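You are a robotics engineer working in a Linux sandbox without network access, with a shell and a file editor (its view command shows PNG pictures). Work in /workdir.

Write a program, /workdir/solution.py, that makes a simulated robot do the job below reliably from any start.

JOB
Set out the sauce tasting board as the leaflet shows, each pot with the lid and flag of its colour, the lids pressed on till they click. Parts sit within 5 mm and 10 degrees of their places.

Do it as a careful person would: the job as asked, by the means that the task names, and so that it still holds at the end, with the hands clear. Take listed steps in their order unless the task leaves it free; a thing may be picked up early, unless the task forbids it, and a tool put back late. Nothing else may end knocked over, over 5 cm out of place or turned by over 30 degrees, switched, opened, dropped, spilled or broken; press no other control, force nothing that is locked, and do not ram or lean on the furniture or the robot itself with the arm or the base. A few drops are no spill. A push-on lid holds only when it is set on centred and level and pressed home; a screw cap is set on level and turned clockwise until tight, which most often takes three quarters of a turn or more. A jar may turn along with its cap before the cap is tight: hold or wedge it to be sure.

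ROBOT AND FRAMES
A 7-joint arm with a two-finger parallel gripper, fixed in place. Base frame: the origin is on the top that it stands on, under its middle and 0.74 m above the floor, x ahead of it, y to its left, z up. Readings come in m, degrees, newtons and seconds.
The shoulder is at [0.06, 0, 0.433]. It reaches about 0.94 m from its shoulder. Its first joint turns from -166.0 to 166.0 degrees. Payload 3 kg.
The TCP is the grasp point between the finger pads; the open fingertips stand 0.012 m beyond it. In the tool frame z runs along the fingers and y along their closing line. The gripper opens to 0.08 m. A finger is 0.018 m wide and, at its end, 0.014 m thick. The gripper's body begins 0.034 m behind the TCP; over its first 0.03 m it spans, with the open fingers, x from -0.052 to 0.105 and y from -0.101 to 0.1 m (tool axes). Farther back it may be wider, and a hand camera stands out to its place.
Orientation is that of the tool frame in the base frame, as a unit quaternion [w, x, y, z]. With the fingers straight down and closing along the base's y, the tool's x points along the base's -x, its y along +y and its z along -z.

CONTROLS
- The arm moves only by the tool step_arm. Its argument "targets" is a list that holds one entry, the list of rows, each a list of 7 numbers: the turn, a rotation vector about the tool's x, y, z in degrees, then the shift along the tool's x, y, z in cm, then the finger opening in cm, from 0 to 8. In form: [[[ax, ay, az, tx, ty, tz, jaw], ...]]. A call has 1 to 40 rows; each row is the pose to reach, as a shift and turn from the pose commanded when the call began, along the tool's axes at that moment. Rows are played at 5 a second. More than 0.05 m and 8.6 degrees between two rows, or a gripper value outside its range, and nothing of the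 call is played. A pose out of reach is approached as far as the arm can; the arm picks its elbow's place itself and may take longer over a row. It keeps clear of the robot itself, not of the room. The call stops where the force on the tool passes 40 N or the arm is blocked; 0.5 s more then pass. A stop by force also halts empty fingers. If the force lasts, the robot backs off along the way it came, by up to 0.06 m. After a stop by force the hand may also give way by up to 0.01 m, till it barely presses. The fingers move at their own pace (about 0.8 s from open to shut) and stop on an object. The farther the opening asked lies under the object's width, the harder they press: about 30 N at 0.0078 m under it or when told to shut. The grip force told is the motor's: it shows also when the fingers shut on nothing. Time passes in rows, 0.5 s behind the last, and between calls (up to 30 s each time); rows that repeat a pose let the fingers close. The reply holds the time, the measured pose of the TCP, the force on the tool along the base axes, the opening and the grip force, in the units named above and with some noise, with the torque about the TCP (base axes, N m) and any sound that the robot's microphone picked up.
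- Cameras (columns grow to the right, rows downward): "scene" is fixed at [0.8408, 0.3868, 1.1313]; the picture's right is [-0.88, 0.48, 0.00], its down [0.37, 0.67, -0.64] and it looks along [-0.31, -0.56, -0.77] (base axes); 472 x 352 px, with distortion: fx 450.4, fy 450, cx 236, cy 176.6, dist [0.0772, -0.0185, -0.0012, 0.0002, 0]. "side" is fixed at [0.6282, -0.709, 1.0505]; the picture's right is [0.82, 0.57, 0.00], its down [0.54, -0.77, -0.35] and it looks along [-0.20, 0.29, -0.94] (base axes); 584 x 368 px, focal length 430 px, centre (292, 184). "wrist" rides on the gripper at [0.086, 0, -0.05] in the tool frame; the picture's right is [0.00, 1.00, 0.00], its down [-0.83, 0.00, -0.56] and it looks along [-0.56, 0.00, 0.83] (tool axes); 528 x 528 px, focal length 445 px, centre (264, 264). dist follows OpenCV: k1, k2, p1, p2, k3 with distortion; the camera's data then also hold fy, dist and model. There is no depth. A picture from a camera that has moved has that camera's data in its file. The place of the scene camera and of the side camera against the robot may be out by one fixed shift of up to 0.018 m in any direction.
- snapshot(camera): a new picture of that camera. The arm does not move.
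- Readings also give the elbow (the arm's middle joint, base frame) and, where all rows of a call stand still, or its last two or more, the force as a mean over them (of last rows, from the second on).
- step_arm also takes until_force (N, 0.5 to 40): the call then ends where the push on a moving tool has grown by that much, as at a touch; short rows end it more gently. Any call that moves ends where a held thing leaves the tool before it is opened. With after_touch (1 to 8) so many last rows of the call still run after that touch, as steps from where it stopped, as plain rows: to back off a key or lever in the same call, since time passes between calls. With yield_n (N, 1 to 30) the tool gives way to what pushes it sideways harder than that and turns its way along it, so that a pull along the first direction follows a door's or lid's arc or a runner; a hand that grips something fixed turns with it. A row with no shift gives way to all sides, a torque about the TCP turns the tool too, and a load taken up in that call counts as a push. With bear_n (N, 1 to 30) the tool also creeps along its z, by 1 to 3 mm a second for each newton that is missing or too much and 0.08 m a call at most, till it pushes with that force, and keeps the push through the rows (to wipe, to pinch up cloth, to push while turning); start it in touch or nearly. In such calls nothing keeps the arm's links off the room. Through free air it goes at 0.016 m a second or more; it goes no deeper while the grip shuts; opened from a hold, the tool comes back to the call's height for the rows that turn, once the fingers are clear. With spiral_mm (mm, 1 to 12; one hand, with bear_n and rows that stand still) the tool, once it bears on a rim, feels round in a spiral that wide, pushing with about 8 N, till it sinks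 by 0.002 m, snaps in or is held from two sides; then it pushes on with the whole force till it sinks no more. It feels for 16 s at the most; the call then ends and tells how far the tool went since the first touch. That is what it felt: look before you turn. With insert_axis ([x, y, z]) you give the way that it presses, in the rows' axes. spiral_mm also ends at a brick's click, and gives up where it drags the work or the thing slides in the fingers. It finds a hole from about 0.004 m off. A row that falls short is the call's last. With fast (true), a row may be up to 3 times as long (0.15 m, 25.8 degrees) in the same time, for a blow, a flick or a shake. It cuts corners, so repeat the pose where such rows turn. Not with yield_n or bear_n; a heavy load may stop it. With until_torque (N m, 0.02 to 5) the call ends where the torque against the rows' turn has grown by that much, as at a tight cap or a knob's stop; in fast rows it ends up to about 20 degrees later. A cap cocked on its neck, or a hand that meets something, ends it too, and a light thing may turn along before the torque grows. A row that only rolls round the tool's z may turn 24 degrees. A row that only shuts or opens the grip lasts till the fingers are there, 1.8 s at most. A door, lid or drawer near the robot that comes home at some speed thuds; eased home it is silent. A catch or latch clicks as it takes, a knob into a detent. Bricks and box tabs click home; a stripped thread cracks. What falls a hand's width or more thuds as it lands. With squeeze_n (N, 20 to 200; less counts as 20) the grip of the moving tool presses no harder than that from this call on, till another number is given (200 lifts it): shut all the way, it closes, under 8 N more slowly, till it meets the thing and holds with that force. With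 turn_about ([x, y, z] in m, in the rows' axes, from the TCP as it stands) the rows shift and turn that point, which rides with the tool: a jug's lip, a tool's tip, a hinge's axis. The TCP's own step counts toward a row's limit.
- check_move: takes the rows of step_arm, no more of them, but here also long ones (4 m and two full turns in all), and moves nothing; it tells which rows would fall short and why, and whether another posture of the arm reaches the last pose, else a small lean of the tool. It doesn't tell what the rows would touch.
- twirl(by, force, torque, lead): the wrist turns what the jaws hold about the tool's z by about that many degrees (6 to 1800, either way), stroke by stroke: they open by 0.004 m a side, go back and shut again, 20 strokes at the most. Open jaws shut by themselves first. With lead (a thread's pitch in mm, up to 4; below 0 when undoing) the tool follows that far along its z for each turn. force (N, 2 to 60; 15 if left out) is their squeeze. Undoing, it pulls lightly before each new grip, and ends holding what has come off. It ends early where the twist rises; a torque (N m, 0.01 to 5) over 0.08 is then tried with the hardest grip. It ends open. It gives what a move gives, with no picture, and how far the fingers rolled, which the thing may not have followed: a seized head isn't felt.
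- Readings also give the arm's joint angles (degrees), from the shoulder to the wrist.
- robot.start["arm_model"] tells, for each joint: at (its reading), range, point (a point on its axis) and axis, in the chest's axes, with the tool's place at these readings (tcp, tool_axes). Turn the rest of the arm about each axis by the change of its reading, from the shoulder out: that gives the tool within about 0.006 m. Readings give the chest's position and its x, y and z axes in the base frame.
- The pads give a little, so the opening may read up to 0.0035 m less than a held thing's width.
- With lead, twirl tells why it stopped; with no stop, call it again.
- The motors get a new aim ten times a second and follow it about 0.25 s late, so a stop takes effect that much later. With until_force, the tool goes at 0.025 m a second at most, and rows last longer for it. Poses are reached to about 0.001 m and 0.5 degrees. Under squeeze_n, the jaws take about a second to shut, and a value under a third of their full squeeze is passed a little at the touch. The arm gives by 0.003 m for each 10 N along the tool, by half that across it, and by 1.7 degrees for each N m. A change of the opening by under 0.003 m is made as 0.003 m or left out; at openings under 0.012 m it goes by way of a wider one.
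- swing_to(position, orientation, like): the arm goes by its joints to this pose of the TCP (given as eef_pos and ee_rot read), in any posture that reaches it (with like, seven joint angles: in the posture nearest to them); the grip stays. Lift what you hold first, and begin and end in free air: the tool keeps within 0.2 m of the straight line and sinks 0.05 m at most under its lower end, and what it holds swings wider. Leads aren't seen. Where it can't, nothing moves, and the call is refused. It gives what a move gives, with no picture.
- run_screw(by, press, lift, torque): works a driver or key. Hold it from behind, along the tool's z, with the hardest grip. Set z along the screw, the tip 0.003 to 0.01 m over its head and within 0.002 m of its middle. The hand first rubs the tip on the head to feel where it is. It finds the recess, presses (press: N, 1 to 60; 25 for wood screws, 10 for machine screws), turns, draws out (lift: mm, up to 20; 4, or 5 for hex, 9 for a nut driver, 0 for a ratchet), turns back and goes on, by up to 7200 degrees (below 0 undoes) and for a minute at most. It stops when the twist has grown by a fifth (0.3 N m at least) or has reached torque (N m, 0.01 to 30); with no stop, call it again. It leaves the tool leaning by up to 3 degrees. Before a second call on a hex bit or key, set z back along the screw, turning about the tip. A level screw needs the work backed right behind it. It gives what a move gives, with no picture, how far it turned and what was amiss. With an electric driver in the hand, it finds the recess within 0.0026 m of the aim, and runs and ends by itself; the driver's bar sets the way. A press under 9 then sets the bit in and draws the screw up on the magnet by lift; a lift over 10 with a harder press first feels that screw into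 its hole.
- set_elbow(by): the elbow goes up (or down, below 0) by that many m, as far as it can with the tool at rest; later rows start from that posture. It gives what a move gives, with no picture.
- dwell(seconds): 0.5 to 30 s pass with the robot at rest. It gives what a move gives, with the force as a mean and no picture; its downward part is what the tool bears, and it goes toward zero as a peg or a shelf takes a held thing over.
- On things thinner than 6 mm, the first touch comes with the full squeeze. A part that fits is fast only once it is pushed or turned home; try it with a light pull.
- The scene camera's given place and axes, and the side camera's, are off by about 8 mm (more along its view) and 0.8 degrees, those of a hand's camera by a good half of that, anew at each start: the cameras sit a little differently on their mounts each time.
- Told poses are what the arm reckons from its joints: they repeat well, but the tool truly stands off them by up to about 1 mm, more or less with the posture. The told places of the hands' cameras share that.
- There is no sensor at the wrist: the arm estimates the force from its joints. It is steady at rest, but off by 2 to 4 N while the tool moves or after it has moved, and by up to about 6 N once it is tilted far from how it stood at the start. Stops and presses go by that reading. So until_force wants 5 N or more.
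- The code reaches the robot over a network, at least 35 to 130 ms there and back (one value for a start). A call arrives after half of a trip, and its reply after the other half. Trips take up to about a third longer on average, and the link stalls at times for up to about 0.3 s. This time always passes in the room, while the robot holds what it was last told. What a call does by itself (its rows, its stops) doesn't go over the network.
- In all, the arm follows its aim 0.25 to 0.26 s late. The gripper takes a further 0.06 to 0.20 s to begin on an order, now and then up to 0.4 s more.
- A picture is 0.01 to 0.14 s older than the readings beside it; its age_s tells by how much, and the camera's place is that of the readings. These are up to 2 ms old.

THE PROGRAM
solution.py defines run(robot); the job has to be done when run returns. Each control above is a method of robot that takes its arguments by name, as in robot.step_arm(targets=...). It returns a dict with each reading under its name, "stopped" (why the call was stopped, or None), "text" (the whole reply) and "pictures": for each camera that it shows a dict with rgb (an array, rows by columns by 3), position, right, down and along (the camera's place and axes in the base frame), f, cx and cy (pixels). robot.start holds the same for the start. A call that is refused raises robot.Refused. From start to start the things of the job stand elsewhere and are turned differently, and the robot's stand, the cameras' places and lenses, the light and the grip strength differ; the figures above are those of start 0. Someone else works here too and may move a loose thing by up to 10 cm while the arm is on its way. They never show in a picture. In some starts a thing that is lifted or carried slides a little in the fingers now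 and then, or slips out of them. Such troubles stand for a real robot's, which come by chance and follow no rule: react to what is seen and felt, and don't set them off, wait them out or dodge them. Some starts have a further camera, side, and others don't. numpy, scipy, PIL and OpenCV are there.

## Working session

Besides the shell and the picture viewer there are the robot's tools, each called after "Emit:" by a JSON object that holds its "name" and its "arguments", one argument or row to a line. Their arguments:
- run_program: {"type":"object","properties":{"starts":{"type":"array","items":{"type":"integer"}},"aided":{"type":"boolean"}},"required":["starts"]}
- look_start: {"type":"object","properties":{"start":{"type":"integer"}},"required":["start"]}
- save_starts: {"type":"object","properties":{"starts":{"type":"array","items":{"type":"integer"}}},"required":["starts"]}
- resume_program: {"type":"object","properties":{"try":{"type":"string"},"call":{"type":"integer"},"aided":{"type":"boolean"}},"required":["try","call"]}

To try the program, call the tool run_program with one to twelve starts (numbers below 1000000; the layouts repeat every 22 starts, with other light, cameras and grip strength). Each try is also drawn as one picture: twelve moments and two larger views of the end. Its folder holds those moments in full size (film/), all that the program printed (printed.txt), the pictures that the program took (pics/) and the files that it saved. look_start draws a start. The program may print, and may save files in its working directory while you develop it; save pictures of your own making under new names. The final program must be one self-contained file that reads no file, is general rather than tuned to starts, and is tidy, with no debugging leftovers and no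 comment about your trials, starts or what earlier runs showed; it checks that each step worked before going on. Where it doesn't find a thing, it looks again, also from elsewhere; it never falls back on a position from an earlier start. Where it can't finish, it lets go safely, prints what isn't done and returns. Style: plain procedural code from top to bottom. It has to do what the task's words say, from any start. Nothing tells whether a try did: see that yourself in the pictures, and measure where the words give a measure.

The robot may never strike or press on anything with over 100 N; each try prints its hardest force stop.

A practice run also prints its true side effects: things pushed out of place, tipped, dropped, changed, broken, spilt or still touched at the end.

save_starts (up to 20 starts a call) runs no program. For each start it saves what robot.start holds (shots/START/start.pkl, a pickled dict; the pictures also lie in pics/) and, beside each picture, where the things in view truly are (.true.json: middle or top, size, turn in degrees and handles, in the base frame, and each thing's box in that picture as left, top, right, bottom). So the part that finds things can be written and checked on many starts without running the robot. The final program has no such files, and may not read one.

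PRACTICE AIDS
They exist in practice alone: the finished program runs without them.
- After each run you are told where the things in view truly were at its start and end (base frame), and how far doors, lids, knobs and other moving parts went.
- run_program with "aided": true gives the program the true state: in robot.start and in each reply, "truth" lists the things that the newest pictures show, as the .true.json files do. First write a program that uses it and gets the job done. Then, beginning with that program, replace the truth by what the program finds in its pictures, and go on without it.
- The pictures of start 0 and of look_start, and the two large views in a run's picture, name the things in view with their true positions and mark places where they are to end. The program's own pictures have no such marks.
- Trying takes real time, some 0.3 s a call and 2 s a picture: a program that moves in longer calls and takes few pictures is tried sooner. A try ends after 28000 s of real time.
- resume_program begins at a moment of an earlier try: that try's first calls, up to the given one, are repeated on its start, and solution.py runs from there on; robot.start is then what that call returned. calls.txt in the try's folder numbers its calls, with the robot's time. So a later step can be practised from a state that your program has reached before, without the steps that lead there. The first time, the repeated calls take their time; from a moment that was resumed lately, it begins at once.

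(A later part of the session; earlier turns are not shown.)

```bash
cd /workdir && cat src/c_see.py
```

```text
# ---------------------------------------------------------------- pictures

TONE_MIX = np.array([[0.3, 1.5, 0.0], [0.5, -1.5, 1.5], [0.2, 0.0, -1.5]], np.float32)
HUES = {"red": (1, 6, 0.2, 0.7), "orange": (13, 6.5, 0.25, 0.9), "yellow": (59, 9, 0.2, 0.9), "green": (133, 30, 0.05, 0.4)}


def snap():
    """A picture of the hand camera, with the pose of the tool that took it."""
    picture, tool = S.robot.snapshot(camera="wrist")["pictures"]["wrist"], S.tool.copy()
    axes = np.array([picture["right"], picture["down"], picture["along"]]).T
    tool[:3, :3] = Rotation.from_matrix(axes @ LENS[:3, :3].T).as_matrix()
    rgb = cv2.GaussianBlur(picture["rgb"].astype(np.float32), (0, 0), 0.8)
    return SimpleNamespace(rgb=rgb, tone=np.sqrt(rgb + 4) @ TONE_MIX, tool=tool, width=S.reply["width"], maps={},
                           f=picture["f"], centre=np.array([picture["cx"], picture["cy"]]) - 0.5)


def look_at(target, heading, slant, away):
    """A picture of the target from the nearest direction that the arm can take, in a list; empty if there is none."""
    tools, costs = [], []
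    for swerve in range(-180, 180, 15):
        for tip in (0, -10, 10, -20, 20):
            tool = turn(z=heading + swerve) @ DOWN @ turn(y=34 - slant - tip)
            tools.append(shift(*target - apply(tool @ LENS, UP * away)) @ tool)
            costs.append((swerve / 60) ** 2 + (tip / 20) ** 2)
    costs, solids = 3 * postures(tools)[1] + costs, obstacles()
    S.jaw = S.jaw if S.held else 0.08
    for k in np.argsort(costs):
        if costs[k] < np.inf and gaps(apply(tools[k], hand(0.08)), solids).min() > 0.04:
            travel(tools[k])
            return [snap()]
    return []


def eye(view):
    return (view.tool @ S.lens)[:3, 3]


def project(view, points):
    local = apply(inv(view.tool @ S.lens), points)
    return view.centre + view.f * local[..., :2] / np.maximum(local[..., 2:], 1e-2)


def sample(image, pixels):
    sheet = pixels.reshape(-1, *pixels.shape[-2:]).astype(np.float32, copy=False)
    values = cv2.remap(image, sheet, None, cv2.INTER_LINEAR, borderMode=cv2.BORDER_REPLICATE)
    return values.reshape(pixels.shape[:-1] + image.shape[2:])


def set_masks(views, hides=lambda view, part: False):
    """Marks where each picture is hidden neither by the fingers nor by the parts that count as hiding."""
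    for view in views:
        bodies = [apply(view.tool, finger) for finger in fingers(view.width)]
        for part in S.parts:
            if part.pose is not None and hides(view, part):
                pose = view.tool @ inv(S.grip) if part is S.held else part.pose
                bodies += [apply(pose, body) for body in BODIES[part.kind] + [STICKS] * (part.kind == "cup")]
        mask = np.ones(view.rgb.shape[:2], np.float32)
        for body in bodies:
            cv2.fillConvexPoly(mask, cv2.convexHull(project(view, body).round().astype(np.int32)), 0)
        view.mask = cv2.erode(mask, np.ones((7, 7)), borderValue=0)


def likeness(view, colour):
    """How much each pixel looks like the colour. Glare and clear walls leave the hue in linear light unchanged."""
    if colour not in view.maps:
        level = np.log((cv2.GaussianBlur(view.rgb, (0, 0), 1) + 12) / (S.grey + 12))
        red, green, blue = np.exp(2.2 * level).transpose(2, 0, 1)
        hue, vivid = np.degrees(np.arctan2(green - blue, red - green)), np.ptp(level, axis=2)
        for name, (middle, spread, pale, full) in HUES.items():
            off = ((hue - middle) / spread) ** 2
            view.maps[name] = np.exp(-off * off) * np.sqrt(np.clip((vivid - pale) / (full - pale), 0, 1))
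        view.maps["black"] = np.clip(-1.2 - 3 * level[..., 1], 0, 1) * np.clip(1 + 12 * (level[..., 2] - level[..., 0]), 0, 1)
        view.maps["white"] = np.clip(5 * level[..., 2], 0, 1) * np.clip(2 - 10 * vivid, 0, 1)
    return view.maps[colour]


def agreement(views, colour, points):
    """The mean likeness of points in space over the pictures that show them, if two or more do."""
    total = sum(sample(np.dstack([likeness(view, colour) * view.mask, view.mask]), project(view, points)) for view in views)
    return total[..., 0] / (total[..., 1] + 0.7) * (total[..., 1] > 1.5)


def edge_map(view, blur):
    """Edge strength (up to 1) times cosine and sine of twice the edge's direction."""
    if blur not in view.maps:
        smooth, scale = cv2.GaussianBlur(view.tone, (0, 0), blur), np.hypot(blur, 1) / 8
        gx, gy = (cv2.Sobel(smooth, cv2.CV_32F, *order, scale=scale) for order in ((1, 0), (0, 1)))
        xx, xy, yy = (gx * gx).sum(2), (gx * gy).sum(2), (gy * gy).sum(2)
        view.maps[blur] = np.dstack([xx - yy, 2 * xy]) / (xx + yy + 0.04)[..., None]
    return view.maps[blur]


def doubled(normals):
    return np.c_[normals[:, 0] ** 2 - normals[:, 1] ** 2, 2 * normals[:, 0] * normals[:, 1]]


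# ---------------------------------------------------------------- fitting lines to edges

def loop_lines(corners, spacing):
    """Rows of point and direction along a closed line."""
    sides = np.roll(corners, -1, 0) - corners
    ends = np.cumsum(norm(sides, axis=1))
    count = max(8, int(ends[-1] / spacing))
    along = (np.arange(count) + 0.5) * ends[-1] / count
    k = np.searchsorted(ends, along)
    ways = unit(sides[k])
    return np.hstack([corners[k] + sides[k] - ways * (ends[k] - along)[:, None], ways])


def rectangle(half_x, half_y):
    return np.array([[1, 1, 0], [-1, 1, 0], [-1, -1, 0], [1, -1, 0]]) * [half_x, half_y, 0]


def drawn(view, pose, lines):
    """Where the lines fall in the picture, and their normals there."""
    pixels, ahead = project(view, apply(pose, [lines[:, :3], lines[:, :3] + 1e-4 * lines[:, 3:]]))
    return pixels, unit(ahead - pixels)[:, ::-1] * [1, -1]


def find_edges(view, pose, lines, reach):
    """For line points with an edge within reach: the point, the edge's pixel, and the normal weighted by its clearness."""
    pixels, normals = drawn(view, pose, lines)
    steps = np.arange(-reach - 2, reach + 2.1, 0.5)
    beside = (normals[:, ::-1] * [1, -1])[:, None, None] * np.array([-2, -0.7, 0.7, 2])[:, None]
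    spots = pixels[:, None, None] + normals[:, None, None] * steps[:, None, None] + beside
    profile = sample(view.tone, spots.reshape(len(lines), -1, 2)).reshape(len(lines), -1, 4, 3).mean(2)
    slope = norm(profile[:, 2:] - profile[:, :-2], axis=2)
    before, here, after, steps = slope[:, :-2], slope[:, 1:-1], slope[:, 2:], steps[2:-2]
    clear = here ** 2 / (here ** 2 + 0.02) * ((here >= before) & (here > after))
    best = np.arange(len(lines)), (clear * np.sqrt(here) * np.exp(-(steps / reach) ** 2)).argmax(1)
    fraction = (before - after)[best] / np.minimum((before - 2 * here + after)[best], -1e-6) / 4
    edges = pixels + (steps[best[1]] + np.clip(fraction, -0.25, 0.25))[:, None] * normals
    keep = (sample(view.mask, pixels) > 0.9) & (clear[best] > 0.15)
    return lines[keep, :3], edges[keep], (normals * clear[best][:, None])[keep]


def misses(views, pose, edges):
    return np.concatenate([((project(view, apply(pose, points)) - pixels) * normals).sum(1)
                           for view, (points, pixels, normals) in zip(views, edges)])


def settle(model, views, pose, pivot, slack, reaches=(5, 4, 3, 2, 1.5)):
    """Pulls the lines that model(view, pose) gives onto edges, moving about the pivot by some slack (mm, degrees)."""
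    values, stiff, start = np.zeros(6), 1 / np.array(slack, float) ** 2, inv(pivot) @ pose
    for reach in reaches:
        edges = [find_edges(view, pose, model(view, pose), reach) for view in views]
        for _ in range(2):
            left, *moved = (misses(views, pivot @ nudge(values + step) @ start, edges) for step in np.eye(7, 6, -1) * 0.01)
            slope, trust = (np.array(moved) - left) / 0.01, 0.5 / (1 + (3 * left / reach) ** 2)
            values -= np.linalg.solve(slope * trust @ slope.T + np.diag(stiff), slope * trust @ left + stiff * values)
        pose = pivot @ nudge(values) @ start
    return pose


def on_edges(model, views, pose):
    """From 0 to 1: how much of the model's visible lines lies on edges."""
    total, count = 0, 15
    for view in views:
        pixels, normals = drawn(view, pose, model(view, pose))
        seen = sample(view.mask, pixels)
        total += (sample(edge_map(view, 1.0), pixels) * doubled(normals)).sum(1) @ seen
        count += seen.sum()
    return total / count


def best_slide(view, pose, lines, slides):
    """The pose after the slide that lays most of the lines on edges, and how many points then match."""
    seen = sample(edge_map(view, 1.5) * view.mask[..., None], project(view, apply(pose, lines[:, :3]) + slides[:, None]))
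    match = (seen * doubled(drawn(view, pose, lines)[1])).sum((1, 2))
    return shift(*slides[match.argmax()]) @ pose, match.max()


def best_overlay(chart, cell, pattern, headings):
    """Lays pattern(turn) = (points, values) over a map, x down its rows; the best match and its pose from the corner."""
    best = (0, None)
    for heading in headings:
        points, values = pattern(turn(z=heading))
        cells = (points[:, :2] / cell).round().astype(int)
        stencil = np.zeros((*np.ptp(cells, axis=0) + 1, *chart.shape[2:]), np.float32)
        np.add.at(stencil, tuple((cells - cells.min(0)).T), values)
        _, match, _, at = cv2.minMaxLoc(cv2.matchTemplate(chart, stencil, cv2.TM_CCORR))
        best = max(best, (match, shift(*(at[::-1] - cells.min(0)) * cell) @ turn(z=heading)), key=first_item)
    return best


def sheet_of(corner, rows, columns, cell, z):
    """The points of a map that starts at the corner's pose."""
    x, y = np.indices((rows, columns)) * cell
    return apply(corner, np.dstack([x, y, np.full_like(x, z)]))


# ---------------------------------------------------------------- the board and the leaflet

BOARD_LINES = np.vstack(
    [loop_lines(rectangle(0.08, 0.17), 0.005)]
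    + [loop_lines(ring(0.0222) + [POT_ROW, y, 0], 0.003) for y in COLUMN.values()]
    + [loop_lines(rectangle(0.0022, 0.0053) + [FLAG_ROW, y, 0], 0.0015) for y in COLUMN.values()]
    + [loop_lines(ring(0.02) + [CUP_ROW, y, 0], 0.003) for y in CUP_COLUMN.values()]
    + [loop_lines(ring(0.0043) + [x, y, 0], 0.0015) for y in HANDLE_COLUMN for x in (-0.04, 0.04)]
) + [0, 0, BOARD_TOP, 0, 0, 0]


def board_model(view, pose):
    return BOARD_LINES


def spot_board(centre):
    """Looks down on a spot and searches the picture for the board's pattern of wells."""
    views = look_at(centre, np.degrees(np.arctan2(centre[1], centre[0])), 8, 0.62)
    set_masks(views, lambda view, part: part is S.held)
    for view in views:
        corner = shift(*centre[:2] - 0.51)
        pixels = project(view, sheet_of(corner, 341, 341, 0.003, BOARD_TOP))
        edges = edge_map(SimpleNamespace(tone=sample(view.tone, pixels), maps={}), 0.8) * sample(view.mask, pixels)[..., None]
        match, pose = best_overlay(edges / len(BOARD_LINES), 0.003, lambda spin: (
            apply(spin, BOARD_LINES[:, :3]), -doubled(apply(spin, BOARD_LINES[:, 3:])[:, 1::-1])), range(0, 360, 2))
        if pose is not None:
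            return match, corner @ pose
    return 0, None


def calibrate(views):
    """Fits the camera's seat on the hand and the board's pose to pictures from several sides."""
    set_masks(views)
    slid = [best_slide(view, S.board, BOARD_LINES[::3], grid(-0.03, 0.03, -0.03, 0.03, -0.012, 0.012, 0.003)) for view in views]
    views = [view for view, (_, match) in zip(views, slid) if match > 40]
    guesses = [pose for pose, match in slid if match > 40]
    board, values = S.board, np.zeros(10)
    if len(views) < 3:
        return False

    def errors(values):
        S.lens = LENS @ nudge(values)
        S.board = board @ nudge([*values[6:9], 0, 0, values[9]])
        return np.r_[misses(views, S.board, edges), values[:3] * 0.03, values[3:6] * 0.3, np.full(100, 0.4 * values[8])]

    for reach in (5, 4, 2, 1.5):
        edges = [find_edges(view, guess, BOARD_LINES, reach) for view, guess in zip(views, guesses)]
        values = least_squares(errors, values, loss="soft_l1", f_scale=reach / 5).x
        errors(values)
        guesses = [S.board] * len(views)
    return on_edges(board_model, views, S.board) > 0.5


def see_board(views, pivot):
    """The board's pose as these pictures show it, or None if it is not about where it was."""
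    set_masks(views, lambda view, part: True)
    slid = max((best_slide(view, S.board, BOARD_LINES[::2], grid(-0.009, 0.009, -0.009, 0.009, 0, 0, 0.001))[::-1]
                for view in views), key=first_item)[1]
    poses = [settle(board_model, views, pose, pivot, [3, 3, 1.5, 0.1, 0.1, 1], (7, 5, 3, 2, 1.5)) for pose in (S.board, slid)]
    match, pose = max(((on_edges(board_model, views, pose), pose) for pose in poses), key=first_item)
    return pose if match > 0.35 else None


def mat_grey(views):
    """The colour that the grey mat has in these pictures."""
    points = apply(S.station, grid(0.09, 0.14, -0.37, 0.37, MAT_TOP, MAT_TOP, 0.01))
    seen = np.vstack([sample(np.dstack([view.rgb, view.mask]), project(view, points)) for view in views])
    return np.median(seen[seen[:, 3] > 0.9, :3], axis=0)


def leaflet_solid(views):
    """The room that the leaning leaflet takes up; if it is not seen, all of the table behind the mat."""
    set_masks(views)
    corner = S.station @ shift(-0.5, -0.7)
    white = agreement(views, "white", sheet_of(corner, 125, 350, 0.004, 0.005))
    points = grid(-0.02, 0.02, -0.23, 0.23, 0, 0, 0.004)
    signs = np.where((points[:, 0] < 0) & (np.abs(points[:, 1]) < 0.21), 2, -2) / len(points)
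    match, foot = best_overlay(white, 0.004, lambda spin: (apply(spin, points), signs), range(-40, 41))
    if match < 0.25:
        return solid(S.station, -0.5, -0.16, -0.3, 0.3, 0, 0.27)
    return solid(corner @ foot @ turn(y=-30), -0.15, 0.006, -0.218, 0.218, -0.01, 0.31)
```

```bash
cd /workdir && cat src/d_parts.py
```

```text
# ---------------------------------------------------------------- finding the parts

LEAST_FIT = {"pot": 0.48, "lid": 0.75, "cup": 0.58, "flag": 0.58, "handle": 0.55}


def outline(view, kind, pose, spacing=0.003, floor=-1.0):
    """The part's visible outline and rims in its own frame, less what is sunk under the floor."""
    def around(body):
        hull = cv2.convexHull(project(view, apply(pose, body)).astype(np.float32), returnPoints=False)
        return loop_lines(body[hull[:, 0]], spacing)

    main, *others = map(around, BODIES[kind])
    pixels, normals = drawn(view, pose, main)
    others = [lines[(drawn(view, pose, lines)[0] @ normals.T - (pixels * normals).sum(1)).max(1) > 2] for lines in others]
    if kind in ROUND:
        foot, top = RIMS[kind]
        seen_from = apply(inv(pose), eye(view))[2]
        others += [around(top)] if seen_from > top[0, 2] else [around(foot)] if seen_from < 0 else []
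    lines = np.vstack([main, *others])
    heights = apply(pose, lines[:, :3])[:, 2]
    return lines[heights >= min(floor, np.median(heights))]


def part_model(kind, pose=None):
    """A model for settle. Given a pose, it leaves out what a well, slot or rack hides there."""
    floor = -1.0
    if pose is not None and tilt(pose) < 15:
        floor = max([-1.0] + [2 * body.half[2] - 1 for body in supports()[2:] if distance(pose[:3, 3], body) < -0.004])
    return lambda view, at: outline(view, kind, at, 0.0025, floor)


def showing(views, point):
    """The pictures that show the point, the nearest first."""
    views = [view for view in views if sample(view.mask, project(view, point + ring(0.015, 0, 6))).mean() > 0.45]
    return sorted(views, key=lambda view: norm(eye(view) - point))


def ball(reach, step):
    points = grid(-reach, reach, -reach, reach, -reach, reach, 1.001 * step)
    return points[norm(points, axis=1) < reach + step / 2]


def rough_poses(part, views, poses, slides, step, count):
    """The slid poses whose outlines fit edges and colour best and that are not sunk in the table."""
    centre = heart(part.kind, poses[0])
    match = np.array([-9.0 * (apply(pose, FILLING[part.kind])[:, 2].min() + slides[:, 2] < -0.005) for pose in poses])
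    for view in views:
        moves = (project(view, centre + slides) - project(view, centre)).astype(np.float32)[:, None]
        blur = max(1.0, round(0.4 * step * view.f / norm(centre - eye(view))))
        like = cv2.GaussianBlur(likeness(view, part.colour), (0, 0), 1.5 * blur)
        borders = [cv2.Sobel(like, cv2.CV_32F, *order, scale=-0.4 * blur) for order in ((1, 0), (0, 1))]
        cues = np.dstack([edge_map(view, blur), *borders]) * view.mask[..., None]
        for k, pose in enumerate(poses):
            pixels, normals = drawn(view, pose, outline(view, part.kind, pose, 0.007))
            seen = sample(cues, pixels.astype(np.float32) + moves).reshape(len(slides), -1)
            match[k] += seen @ np.c_[doubled(normals), normals].astype(np.float32).ravel() / len(pixels)
    best = []
    while len(best) < count and match.max() > -np.inf:
        k, at = np.unravel_index(match.argmax(), match.shape)
        best.append(shift(*slides[at]) @ poses[k])
        match[k, norm(slides - slides[at], axis=1) < 0.013] = -np.inf
    return best


def fitness(part, views, pose):
    """How far the fit at this pose exceeds the least that is believed: by edges, colour and resting on something."""
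    core = apply(pose, (UP * HEART[part.kind] + FILLING[part.kind][:3 * len(BODIES[part.kind][0])]) / 2)
    colour = np.mean([sample(likeness(view, part.colour), project(view, core)).mean() for view in views])
    table, mat, *others = gaps(apply(pose, FILLING[part.kind]), obstacles(but=part))
    resting = min(table, mat) > -0.006 and min(table, mat, *others) < 0.006
    S.dbg = colour, resting
    return on_edges(part_model(part.kind, pose), views, pose) * min(1, colour / 0.12) * resting - LEAST_FIT[part.kind]


def mask_all_before(part, centre, views):
    set_masks(views, lambda view, other: other is not part and (
        other is S.held or norm(heart(other.kind, other.pose) - eye(view)) < norm(centre - eye(view))))


def fit(part, views, poses, reach):
    """The fitness of the best pose near any of the given ones, and that pose."""
    centre = heart(part.kind, poses[0])
    mask_all_before(part, centre, views)
    views, best = showing(views, centre)[:6], (-1, None)
    if len(views) < 2:
        return best
    poses = rough_poses(part, views[:4], poses, ball(reach, 0.006), 0.006, 24)
    for pose in rough_poses(part, views, poses, ball(0.006, 0.002), 0.002, 7):
        slack = [5, 5, 5, 15, 15, 0.1 if part.kind in ROUND else 15]
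        pose = settle(part_model(part.kind, pose), views, pose, pose @ shift(z=HEART[part.kind]), slack)
        best = max(best, (fitness(part, views, pose), pose), key=first_item)
    return best


def attitudes(kind, leans=range(0, 181, 18)):
    """Ways that a part may stand or lie, at most 18 degrees apart."""
    return [turn(z=heading) @ turn(y=lean) @ turn(z=roll) for lean in leans
            for heading in np.linspace(0, 360, 1 + int(20 * np.sin(np.radians(lean)) ** 0.6), endpoint=False)
            for roll in ([0] if kind in ROUND else range(0, 180, 30))]


def usual_attitudes(kind):
    """Upright, tipped by the mat's edge or on its side; flags and handles as a rack holds them."""
    leans = {"pot": (0, 20, 82), "lid": (0, 10, 20), "cup": (0, 18, 86)}
    return attitudes(kind, leans[kind]) if kind in ROUND else [stood_up(S.station)]


def colour_spots(views, colour):
    """Places where the pictures agree on a colour, the clearest first."""
    set_masks(views)
    space = np.array([sheet_of(S.station @ shift(-0.32, -0.66), 125, 265, 0.005, z) for z in np.arange(0.002, 0.11, 0.006)])
    agreed = ndimage.gaussian_filter(agreement(views, colour, space) ** 2, 1.5)
    peaks = (agreed == ndimage.maximum_filter(agreed, 7)) & (agreed > 0.01)
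    return space[peaks][np.argsort(-agreed[peaks])]


def believe(part, pose):
    """Notes a part's pose: upright if nearly so, and resting on what is just under it."""
    if tilt(pose) < 4:
        pose = shift(*heart(part.kind, pose)) @ stood_up(pose) @ shift(z=-HEART[part.kind])
    near = [gap for gap in gaps(apply(pose, FILLING[part.kind]), supports()) if abs(gap) < 0.004]
    part.pose = shift(z=-min(near, default=0)) @ pose
    part.hints = [heart(part.kind, part.pose)]


def find_by_colour(part, views, spots, turns):
    """Tries the part at the spots that nothing known accounts for, and at its place. Near misses are kept as hints."""
    known, fits = obstacles()[len(supports()):], []
    for spot in [spot for spot in spots if gaps(spot[None], known).min() > 0.004][:7] + [heart(part.kind, S.board @ part.place)]:
        fits.append(fit(part, views, [shift(*spot) @ spin @ shift(z=-HEART[part.kind]) for spin in turns], 0.036))
        if fits[-1][0] > 0.1:
            break
    fits.sort(key=first_item, reverse=True)
    part.hints = [heart(part.kind, pose) for score, pose in fits[:3] if score > -0.3]
    if fits and fits[0][0] > 0:
        believe(part, fits[0][1])


def find_parts(views):
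    """Brings what is known of the parts up to date with pictures from several sides."""
    spots = {}
    for ways in (usual_attitudes, attitudes):
        for part in sorted(S.parts, key=lambda part: "lid cup flag handle pot".index(part.kind)):
            set_masks(views)
            shown = part.pose is not None and len(showing(views, heart(part.kind, part.pose))) > 2
            if ways is usual_attitudes and shown and not covered(part):
                score, pose = fit(part, views, [part.pose], 0.006)
                if score > 0:
                    believe(part, pose)
                elif pose is not None:
                    part.pose = None
            if part.pose is None:
                if part.colour not in spots:
                    spots[part.colour] = colour_spots(views, part.colour)
                find_by_colour(part, views, spots[part.colour], ways(part.kind))


def covered(part):
    lids = [other.pose for other in S.parts if other.kind == "lid" and other.pose is not None]
    return part.kind == "pot" and any(norm(heart("lid", pose) - heart("pot", part.pose)) < 0.032 for pose in lids)


def confirm(part):
    """Takes one close picture. If the part is about where it is believed to be, that is refined; else it counts as lost."""
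    views, centre = [snap()], heart(part.kind, part.pose)
    mask_all_before(part, centre, views)
    leant, slides = [part.pose], grid(-0.007, 0.007, -0.007, 0.007, 0, 0, 0.001)
    if part.kind not in ROUND and tilt(part.pose) < 15:
        leant, slides = [part.pose @ turn(*lean) for lean in grid(-7, 7, -7, 7, 0, 0, 1)], slides[norm(slides, axis=1) < 0.0015]
    poses = [part.pose] + rough_poses(part, views, leant, slides, 0.001, 1)
    slack = [1.5, 1.5, 0.5, 2, 2, 0.1 if part.kind in ROUND and tilt(part.pose) < 45 else 2]
    poses = [settle(part_model(part.kind, pose), views, pose, shift(*centre), slack) for pose in poses]
    score, pose = max(((fitness(part, views, pose), pose) for pose in poses), key=first_item)
    part.pose = None
    if score > -0.1:
        believe(part, pose)
    return part.pose is not None


def see_held(view):
    """Fits how the held part sits in the fingers, in which it may have slid, swung or, if it is a rod, rolled."""
    part, tool = S.held, view.tool
    pose, model = tool @ inv(S.grip), part_model(part.kind)
    ray = unit(heart(part.kind, pose) - eye(view))
    pivot = tool @ turn(y=np.degrees(np.arctan2(S.grip[2, 0], S.grip[2, 2])))
    rod = np.zeros(3) if part.kind != "handle" else UP if abs(S.grip[0, 1]) > 0.7 else np.array([1, 0, 0])
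    moved = [shift(*ray * depth) @ pivot @ turn(y=swing) @ turn(*rod * roll) @ inv(pivot) @ pose
             for depth in np.arange(-0.012, 0.013, 0.002) for swing in range(-24, 25, 4)
             for roll in (range(-12, 13, 2) if rod.any() else [0])]
    slides = np.arange(-0.012, 0.013, 0.001)[:, None] * np.cross(ray, tool[:3, 1])
    slack = [1.5, 0.7, 1.5, *4 * rod + [0.7, 2, 0.3]]
    set_masks([view])
    poses = [settle(model, [view], start, pivot, slack, (9, 7, 5, 3, 2))
             for start in [pose] + rough_poses(part, [view], moved, slides, 0.001, 3)]
    match, pose = max(((on_edges(model, [view], pose) - 0.04 * (k > 0), pose) for k, pose in enumerate(poses)), key=first_item)
    S.dbg = match, [round(float(on_edges(model, [view], pose)), 2) for pose in poses]
    if match > 0.25:
        S.grip = inv(pose) @ tool


def in_place(part):
    if part.pose is None:
        return False
    off = inv(S.board @ part.place) @ part.pose
    twist = 0 if part.kind in ROUND else np.degrees(np.arcsin(min(1, abs(off[1, 0]))))
    middle = UP * FILLING[part.kind][:, 2].max() / 2
    return norm(apply(off, middle) - middle) < 0.0045 and max(tilt(off), twist) < 9


def survey_views():
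    """Pictures of the whole mat and the table around it, from three sides."""
    views, heading = [], rotvec(S.station)[2]
    for side, slant, stops in ((-100, 25, (-0.3, 0, 0.28)), (0, 12, (0.28, 0, -0.3)), (100, 25, (-0.3, 0, 0.28))):
        for y in stops:
            views += look_at(apply(S.station, [0.05, y, 0.02]), heading + side, slant + 8 * (y == 0), 0.48 if y else 0.42)
    return views


def views_around(point):
    heading = np.degrees(np.arctan2(point[1], point[0]))
    return [view for side, slant in ((-100, 25), (0, 15), (100, 25)) for view in look_at(point, heading + side, slant, 0.36)]
```

```bash
cd /workdir && cat src/f_plan.py src/g_job.py src/z_dev.py
```

```text
# ---------------------------------------------------------------- choosing a grip

def grip_sites(kind, fine):
    """Where the fingers can close on a part, and how far the hand may lean there.

    back: the grasp point stays that far short. thin: the part's axis along which the fingertips have only that much room.
    """
    def site(pivot, width, leans, cost=0.0, back=0.0, thin=None):
        return SimpleNamespace(pivot=pivot, width=width, leans=leans, cost=cost, back=back, thin=thin)

    if kind == "pot":
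        usual = [site(shift(z=0.034), 0.051, (0, 135)), site(shift(z=0.043), 0.051, (0, 60), 1)]
        further = [site(shift(z=z), 0.051, (0, 135), 2, 0.006) for z in (0.028, 0.038)]
    elif kind == "cup":
        usual = [site(shift(z=0.057), 0.046, (0, 70)), site(shift(z=0.047), 0.046, (0, 140), 1, 0.002)]
        further = [site(shift(z=z), 0.046, (0, 150), 2, 0.006) for z in (0.02, 0.032, 0.047)]
    elif kind == "lid":
        usual = [site(shift(z=0.006), 0.058, (0, 35), thin=(2, 0.0045))]
        further = [site(shift(z=0.009), 0.058, (0, 45), 2, thin=(2, 0.0045))]
    elif kind == "flag":
        usual = [site(shift(z=0.069) @ turn(z=90), 0.004, (0, 70))]
        usual += [site(shift(z=0.06), 0.035, (30, 65), 3, thin=(0, 0.001))]
        further = [site(shift(z=0.067), 0.035, (80, 100), 3, thin=(0, 0.001))]
    else:
        usual = [site(shift(z=0.064) @ turn(x=roll), 0.013, (0, 25), 0, 0.002) for roll in range(-60, 61, 12)]
        usual += [site(shift(x, 0, 0.032) @ turn(z=90), 0.008, (36, 70), 3, thin=(1, 0.004)) for x in (-0.04, 0.04)]
        further = [site(shift(x, 0, 0.064) @ turn(x=roll), 0.013, (0, 30), 2, 0.007)
                   for x in (-0.022, 0, 0.022) for roll in range(-105, 106, 15)]
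    return usual + further * fine


def ways_to_grip(kind, fine):
    """The tool at each site, leant about its closing line and drawn back until the part clears the palm."""
    ways = []
    for site in grip_sites(kind, fine):
        for lean in range(-144, 145, 6 if fine else 12):
            if not site.leans[0] <= abs(lean) <= site.leans[1]:
                continue
            pose, back = site.pivot @ DOWN @ turn(y=lean), site.back
            if site.thin:
                axis, room = site.thin
                back = 0.012 + (0.009 * abs(pose[axis, 0]) - room) / abs(pose[axis, 2])
            needed = -0.03 - apply(inv(pose), FILLING[kind])[:, 2].min()
            if needed < 0.0095:
                ways.append(SimpleNamespace(pose=pose @ shift(z=-max(back, needed)), width=site.width, cost=site.cost,
                                            opening=site.width + (0.009 if fine and kind in ROUND else 0.013),
                                            flat=bool(site.thin) and kind != "lid", fine=fine))
    return ways


def crowding(tool, joints, opening, solids):
    """The cost of nearness to things, for the hand there and on its way in and out; inf if it would touch."""
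    lifted = shift(z=0.05) @ tool
    stops = [tool, tool @ shift(z=-0.03), tool @ shift(z=-0.06), shift(z=0.025) @ tool, lifted, raised(lifted, 0.17)]
    tips = gaps(swept(np.vstack(fingers(opening)), stops[:2]), solids)
    if tips.min() < 0:
        return np.inf
    elbow, wrist = forward(joints[None])[1][0, [3, 5]]
    palm = min(gaps(swept(PALM, stops), solids).min(), gaps(np.linspace(wrist, elbow, 66), S.beside).min() - 0.05)
    if palm < 0.001:
        return np.inf
    return 4 * max(0, 1 - tips[2:].min() / 0.005) ** 2 + 5 * max(0, 1 - palm / 0.016) ** 2


def holds(part, pose, ways):
    """For each way that works with the part at this pose: its cost, the way, and the best spin about the part's axis."""
    level = np.degrees(np.arctan2(pose[2, 1], pose[2, 0]))
    angles = level + np.arange(0, 360, 6 if ways[0].fine else 15) if part.kind in ROUND else (0, 180)
    spins, solids = np.array([turn(z=angle) for angle in angles]), obstacles(but=part)
    tools = np.array([pose @ spins @ way.pose for way in ways])
    leans = np.degrees(np.arccos(np.clip(-tools[..., 2, 2], -1, 1)))
    usable = (leans < 70) & (tools[..., 2, 0] > -0.6) & (np.abs(tools[..., 2, 1]) < 0.75)
    strains, joints = np.full(leans.shape, np.inf), np.zeros(leans.shape + (7,))
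    if usable.any():
        joints[usable], strains[usable] = postures(tools[usable])
    costs = 3 * strains + (leans / 40) ** 2 + (2 * tools[..., 2, 1]) ** 2 + ((joints[..., 6] + 45) / 300) ** 2
    found = []
    for k, way in enumerate(ways):
        best = (np.inf, way, None)
        for i in np.argsort(costs[k]):
            if costs[k, i] < best[0]:
                cost = costs[k, i] + crowding(tools[k, i], joints[k, i], way.opening, solids)
                best = min(best, (cost, way, spins[i]), key=first_item)
        found += [best] * (best[2] is not None)
    return found


def plan_transfer(part, picks, target):
    """The easiest of the picks with which the part can be put at the target, or None."""
    puts = holds(part, target, [way for _, way, _ in picks]) if picks else []
    plans = [SimpleNamespace(part=part, way=way, grip=spin @ way.pose, target=target @ last_spin @ inv(spin),
                             cost=way.cost + cost + last_cost, final=False)
             for cost, way, spin in picks for last_cost, last_way, last_spin in puts if last_way is way]
    return cheapest(plans)


def cheapest(plans):
    return min(filter(None, plans), key=lambda plan: plan.cost, default=None)


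def free_spots(keep_off):
    """Three roomy spots on the mat that lie well within reach, if possible far from a point."""
    spots = apply(S.station, grid(MAT[0] + 0.04, MAT[1] - 0.05, MAT[2] + 0.04, MAT[3] - 0.04, MAT_TOP, MAT_TOP, 0.01))
    room = np.min([distance(spots + 0.004 * UP, body) for body in obstacles()[2:]], axis=0)
    awkward = 0.2 * np.abs(norm(spots[:, :2] - [0.06, 0], axis=1) - 0.48) + np.maximum(0, 0.18 - norm(spots - keep_off, axis=1))
    merit, best = np.where(room > 0.033, room - awkward, -np.inf), []
    while len(best) < 3 and merit.max() > -np.inf:
        best.append(spots[merit.argmax()])
        merit[norm(spots - best[-1], axis=1) < 0.07] = -np.inf
    return best


def plan_stopover(part, picks, keep_off):
    """A plan that stands or lays the part on the mat so that it can go to its place from there."""
    upright = [np.eye(4)] * (part.kind in ROUND)
    lying = [turn(z=heading) @ LYING[part.kind] for heading in range(0, 360, 30) if part.kind in LYING]
    for spot in free_spots(keep_off):
        for attitudes in (upright, lying):
            plans = []
            for attitude in attitudes:
                points = apply(attitude, FILLING[part.kind])
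                stop = shift(*spot - [*(points.min(0) + points.max(0))[:2] / 2, points[:, 2].min()]) @ attitude
                clear = gaps(apply(stop, FILLING[part.kind]), obstacles(but=part)[2:]).min() > 0.004
                plan = clear and tilt(stop) < tilt(part.pose) + 30 and plan_transfer(part, picks, stop)
                onward = plan and plan_transfer(part, holds(part, stop, ways_to_grip(part.kind, False)), S.board @ part.place)
                if onward:
                    plan.cost += onward.cost + 4
                    plans.append(plan)
            if plans:
                return cheapest(plans)
    return None


def plan_move(part, fine):
    """A plan that takes the part to its place, or a step nearer to it; None if there is none."""
    picks = holds(part, part.pose, ways_to_grip(part.kind, fine))
    direct = plan_transfer(part, picks, S.board @ part.place)
    if direct:
        direct.final = True
    if direct and direct.cost < 8 or not picks:
        return direct
    return cheapest([direct, plan_stopover(part, picks, np.zeros(3))])


def plan_clearing(part):
    """A plan that sets aside the nearest pot, lid or cup that keeps the hand from the part."""
    centre = heart(part.kind, part.pose)
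    loose = [(norm(heart(other.kind, other.pose) - centre), other) for other in S.parts
             if other is not part and other.kind in ROUND and other.pose is not None and not in_place(other)]
    for away, other in sorted(loose, key=first_item):
        plan = away < 0.14 and plan_stopover(other, holds(other, other.pose, ways_to_grip(other.kind, False)), centre)
        if plan:
            return plan
    return None


# ---------------------------------------------------------------- picking and putting

SQUEEZE = {"pot": 20, "lid": 40, "cup": 20, "flag": 40, "handle": 60}
LID_PRESS = 28


def holding(width):
    return width / 2 < S.reply["width"] < width + 0.005 and "left the tool" not in S.reply["text"]


def let_go(opening):
    """Opens the fingers where they are and draws them back."""
    S.held, S.aim = None, S.tool
    set_jaw(opening)
    move(S.aim @ shift(z=-0.06), 0.015)


def lose(part):
    """Notes that the part has left the fingers somewhere here."""
    part.pose, part.hints = None, [S.tool[:3, 3] * [1, 1, 0] + BOARD_TOP * UP]
    let_go(max(S.reply["width"] + 0.01, 0.015))


def pick(plan):
    """Takes the part up. False if it was not there or did not stay in the fingers."""
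    part, S.jaw = plan.part, plan.way.opening
    if not travel(part.pose @ plan.grip @ shift(z=-0.06)) or not confirm(part):
        return False
    goal = part.pose @ plan.grip
    play(in_rows([S.aim, goal @ shift(z=-0.04), goal], 0.005) + [goal], until_force=9)
    if norm(S.tool[:3, 3] - goal[:3, 3]) > 0.004:
        lose(part)
        return False
    if plan.way.flat:
        move(shift(z=-0.005) @ S.aim, 0.001, until_force=5)
    set_jaw(0, squeeze_n=SQUEEZE[part.kind])
    S.held, S.grip = part, plan.grip
    if not holding(plan.way.width) or not move(shift(z=0.05) @ S.aim, 0.01) and not holding(plan.way.width):
        lose(part)
    return S.held is part


def follow_board(pose):
    """Notes the board's pose, if it was seen; what is set out on it goes along."""
    if pose is not None:
        for part in list(filter(in_place, S.parts)):
            part.pose = pose @ inv(S.board) @ part.pose
        S.board = pose


def insert(plan):
    """Lines the held part up with its place by eye and lowers it in; where it lands on the rim, it tries a little aside."""
    part, place = plan.part, inv(S.board) @ plan.target
    depth = POT_RIM - LID_SEAT if part.kind == "lid" else BOARD_TOP - WELL_FLOOR

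    def over(height):
        return shift(z=depth + height) @ S.board @ place @ S.grip

    def look():
        view = snap()
        see_held(view)
        follow_board(see_board([view], S.board @ part.place))

    if not travel(over(0.03)):
        return
    look()
    for x, y in ((0, 0), (0, 0), (1, 0), (-1, 0), (0, 1), (0, -1), (2, 0), (-2, 0)):
        move(over(0.007), 0.01)
        if not holding(plan.way.width):
            return
        look()
        aside = shift(*S.tool[:2, :2] @ [x / 1000, y / 1000])
        S.clicked = False
        play(in_rows([S.aim, aside @ over(0.004), aside @ over(-depth - 0.005)], 0.002), until_force=6)
        if S.tool[2, 3] < over(-depth / 2)[2, 3]:
            if part.kind == "lid":
                move(shift(z=-0.016) @ S.aim, 0.002, until_force=LID_PRESS)
            elif S.tool[2, 3] > over(0.002 - depth)[2, 3]:
                move(over(-depth - 0.003), 0.002, until_force=12)
            part.pressed = S.clicked
            return


def press_lid(lid):
    """Presses on the middle of a lid that lies on its pot until it clicks."""
    way = SimpleNamespace(pose=shift(z=0.028) @ DOWN, opening=0, fine=False)
    for _, _, spin in holds(lid, lid.pose, [way]):
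        S.jaw, S.clicked = 0, False
        if travel(lid.pose @ spin @ way.pose @ shift(z=-0.04)):
            move(lid.pose @ spin @ way.pose)
            move(S.aim @ shift(z=0.025), 0.002, until_force=LID_PRESS)
            lid.pressed = S.clicked
            let_go(0.015)
            confirm(lid)


def set_down(plan):
    """Lowers the held part until it touches."""
    if travel(shift(z=0.04) @ plan.target @ S.grip):
        see_held(snap())
        move(shift(z=0.008) @ plan.target @ S.grip, 0.01)
        move(shift(z=-0.016) @ S.aim, 0.002, until_force=6)


def carry_out(plan):
    part = plan.part
    if not pick(plan):
        return
    if plan.final:
        insert(plan)
    else:
        set_down(plan)
    if holding(plan.way.width):
        believe(part, S.tool @ inv(S.grip))
        let_go(plan.way.opening)
        confirm(part)
    else:
        lose(part)


# ---------------------------------------------------------------- the job

def find_station():
    """Finds the board, then from several sides the camera's true seat, the leaflet and the parts."""
    fixed = [picture for name, picture in S.robot.start["pictures"].items() if name != "wrist"]
    aims = [picture["position"] - picture["along"] * picture["position"][2] / picture["along"][2] for picture in fixed]
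    for centre in aims + [apply(turn(z=bearing), [0.45, 0, 0]) for bearing in (-60, -20, 20, 60)]:
        match, pose = spot_board(centre)
        if match > 0.45:
            S.board = S.station = pose
            views = survey_views()
            if calibrate(views):
                S.station = shift(z=-S.board[2, 3]) @ S.board
                S.grey = mat_grey(views)
                S.beside = [solid(S.station, *TRAY), solid(S.station, *TRAY_FOOD), leaflet_solid(views)]
                find_parts(views)
                return True
            S.lens = LENS
    return False


def look_over(views):
    if views:
        follow_board(see_board(views, S.board))
        find_parts(views)


def search(part):
    """Looks where the part may be, then over the whole table, then closely at what that hints at."""
    for everywhere in (False, True):
        if everywhere and part.pose is None:
            look_over(survey_views())
        for hint in part.hints:
            if part.pose is None:
                look_over(views_around(hint))


def done(part):
    return in_place(part) and (part.kind != "lid" or part.pressed)


def do_step(kind):
    """Sets out all parts of a kind, the easiest first."""
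    for _ in range(16):
        for part in S.parts:
            if part.kind == kind:
                search(part)
        todo = [part for part in S.parts if part.kind == kind and part.pose is not None and not done(part)]
        if not todo:
            return
        if any(map(in_place, todo)):
            press_lid(next(filter(in_place, todo)))
            continue
        plan = (cheapest(plan_move(part, False) for part in todo) or cheapest(plan_move(part, True) for part in todo)
                or cheapest(map(plan_clearing, todo)))
        if not plan:
            return
        carry_out(plan)


def run(robot):
    S.robot, S.parts, S.held, S.jaw, S.clicked = robot, kit(), None, 0.08, False
    S.lens, S.board, S.station, S.beside = LENS, np.eye(4), np.eye(4), []
    take_reading(robot.start)
    S.aim = S.tool
    move(raised(S.aim, 0.4), 0.04)
    if not find_station():
        print("Not done: the board was not found, so nothing is set out.")
        return
    for kind in ("pot", "lid", "flag", "cup", "handle"):
        do_step(kind)
    look_over(survey_views())
    left = [f"{part.colour} {part.kind}" for part in S.parts if not done(part)]
    print("Not done: " + ", ".join(left) if left else "The board is set out.")


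# ================= development logging (not part of the final program)
import pickle, copy, traceback, time
_L = SimpleNamespace(t=0, n=0, snaps=[], truth=[], f=None, depth=0)
_NAMES={'maple':'yellow','ginger':'orange','chilli':'red','herb':'green','celery':'green','carrot':'orange','board':'black'}
_MID={'pot':.021,'lid':.006,'cup':.0452,'flag':.04,'handle':.0355}
def _log(*a):
    _L.f.write(f'{_L.t:6.1f} #{_L.n} '+' '*_L.depth+' '.join(map(str,a))+'\n'); _L.f.flush()
def _v(x,k=1000,d=1): return '['+' '.join(f'{k*a:.{d}f}' for a in x)+']'
def _nm(p): return p.colour+'_'+p.kind+(('+' if p.place[1,3]>0 else '-') if p.kind=='handle' else '')
def _err(p,pose):
    if pose is None: return 'LOST'
    m=apply(pose,UP*_MID[p.kind]); s=f'at {_v(m,1000,0)} tilt {tilt(pose):.0f}'
    T=[t for t in _L.truth if t['name'].split()[-1]==p.kind and _NAMES.get(t['name'].split()[0],t['name'].split()[0])==p.colour and 'centre' in t]
    if not T: return s
    t=min(T,key=lambda t:norm(t['centre']-m)); return s+f" err {_v(m-t['centre'])} ttilt {t['tilt']}"
class _R:
    def __init__(s,r): s.r=r; s.start=r.start; s.Refused=r.Refused
    def __getattr__(s,name):
        def call(**k):
            _L.n+=1
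            try: r=getattr(s.r,name)(**k)
            except Exception as e: _log('!!REFUSED',name,e); raise
            _L.t=r.get('t',_L.t)
            if name=='snapshot':
                _L.truth=r.get('truth',[]); p=r['pictures']['wrist']
                _L.snaps.append(dict(n=_L.n,pic={a:b for a,b in p.items() if a!='rgb'},truth=_L.truth,state=copy.deepcopy({a:b for a,b in vars(S).items() if a!='robot'})))
            elif name=='check_move':
                if 'fall short' in r['text']: _log('check:',r['text'][:300].replace('\n','|'))
            else:
                extra=[l for l in r['text'].split('\n') if 'heard' in l or 'out of reach' in l]; o={a:b for a,b in k.items() if a not in('targets','position','orientation','like')}
                _log('.',name[:5],len(k['targets'][0]) if 'targets' in k else '',o or '',_v(r['eef_pos']),'F',_v(r['contact_force'],1,0),f"w{r['width']*1000:.1f}",'q',_v(r['joint angles'],1,0),('!' if not o else '')+'STOP '+r['stopped'][:150] if r['stopped'] else '',[e[:150] for e in extra] or '')
                if 'spiral_mm' in k: _log('   ',r['text'][:400].replace('\n','|'))
            return r
        return call
def _wrap(name,before=None,after=None):
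    f=globals()[name]
    def g(*a,**k):
        c=before(*a,**k) if before else None
        _L.depth+=1
        try: r=f(*a,**k)
        finally: _L.depth-=1
        if after: after(r,c,*a,**k)
        return r
    globals()[name]=g
def _d(a,b): d=inv(a)@b; return _v(d[:3,3])+_v(rotvec(d),1)
_wrap('spot_board',None,lambda r,c,*a:_log('spot_board',round(r[0],2)))
_wrap('calibrate',None,lambda r,c,*a:_log('calibrate',r,'lens',_d(LENS,S.lens),'board',_d(np.eye(4),S.board)))
_wrap('see_board',None,lambda r,c,v,pv:_log('see_board','!NONE' if r is None else _d(pv,r@inv(S.board)@pv)+' total '+_d(S.station,r)+f' {on_edges(board_model,v,r):.2f}'))
_wrap('see_held',lambda v,*a:S.grip,lambda r,c,v,*a:_log('see_held',_d(np.eye(4),inv(S.grip)@c),S.dbg[1],_err(S.held,v.tool@inv(S.grip))))
def _fa(r,c,p,*a): _L.fs=max(getattr(_L,'fs',-9),r)
_wrap('fitness',None,_fa)
def _cb(p): _L.fs=-9; return p.pose
_wrap('confirm',_cb,lambda r,c,p:_log('confirm' if r else '!confirm',_nm(p),f'{_L.fs:.2f}',_err(p,p.pose),'moved '+_v(heart(p.kind,p.pose)-heart(p.kind,c)) if r else 'was '+_err(p,c),'inplace'*int(in_place(p))))
_wrap('fit',None,lambda r,c,p,v,ps,re:r[1] is not None and _log('. fit',_nm(p),len(ps),f'{r[0]:.2f}',_err(p,r[1])))
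_wrap('find_parts',None,lambda r,c,v:_log('find_parts',len(v),'lost:',[_nm(p) for p in S.parts if p.pose is None]))
_wrap('carry_out',lambda p:_log('== PLAN',_nm(p.part),'final' if p.final else 'PARK',f'cost {p.cost:.1f} lean {180-tilt(p.part.pose@p.grip):.0f},{180-tilt(p.target@p.grip):.0f}','FINE'*p.way.fine),None)
_wrap('insert',lambda p:len(_L.snaps),lambda r,c,p:_log('insert',_nm(p.part),'pecks',len(_L.snaps)-c-1,'click'*S.clicked))
for _n in ('lose','press_lid'): _wrap(_n,lambda p,n=_n:_log('!'+n,_nm(p)))
_wrap('swing',lambda g:_log('swing'))
_wrap('travel',None,lambda r,c,g:r or _log('!travel failed'))
_run=run
def run(robot):
    _L.f=open('log.txt','w'); t0=time.time()
    try: _run(_R(robot))
    except Exception: _log('!!EXC',traceback.format_exc()); print(traceback.format_exc()[-600:])
    finally:
        _log('END',[_nm(p) for p in S.parts if not done(p)],f'real {time.time()-t0:.0f}s pics {len(_L.snaps)}')
        pickle.dump(dict(start={k:v for k,v in robot.start.items() if k!='pictures'},snaps=_L.snaps),open('snaps.pkl','wb'))
```

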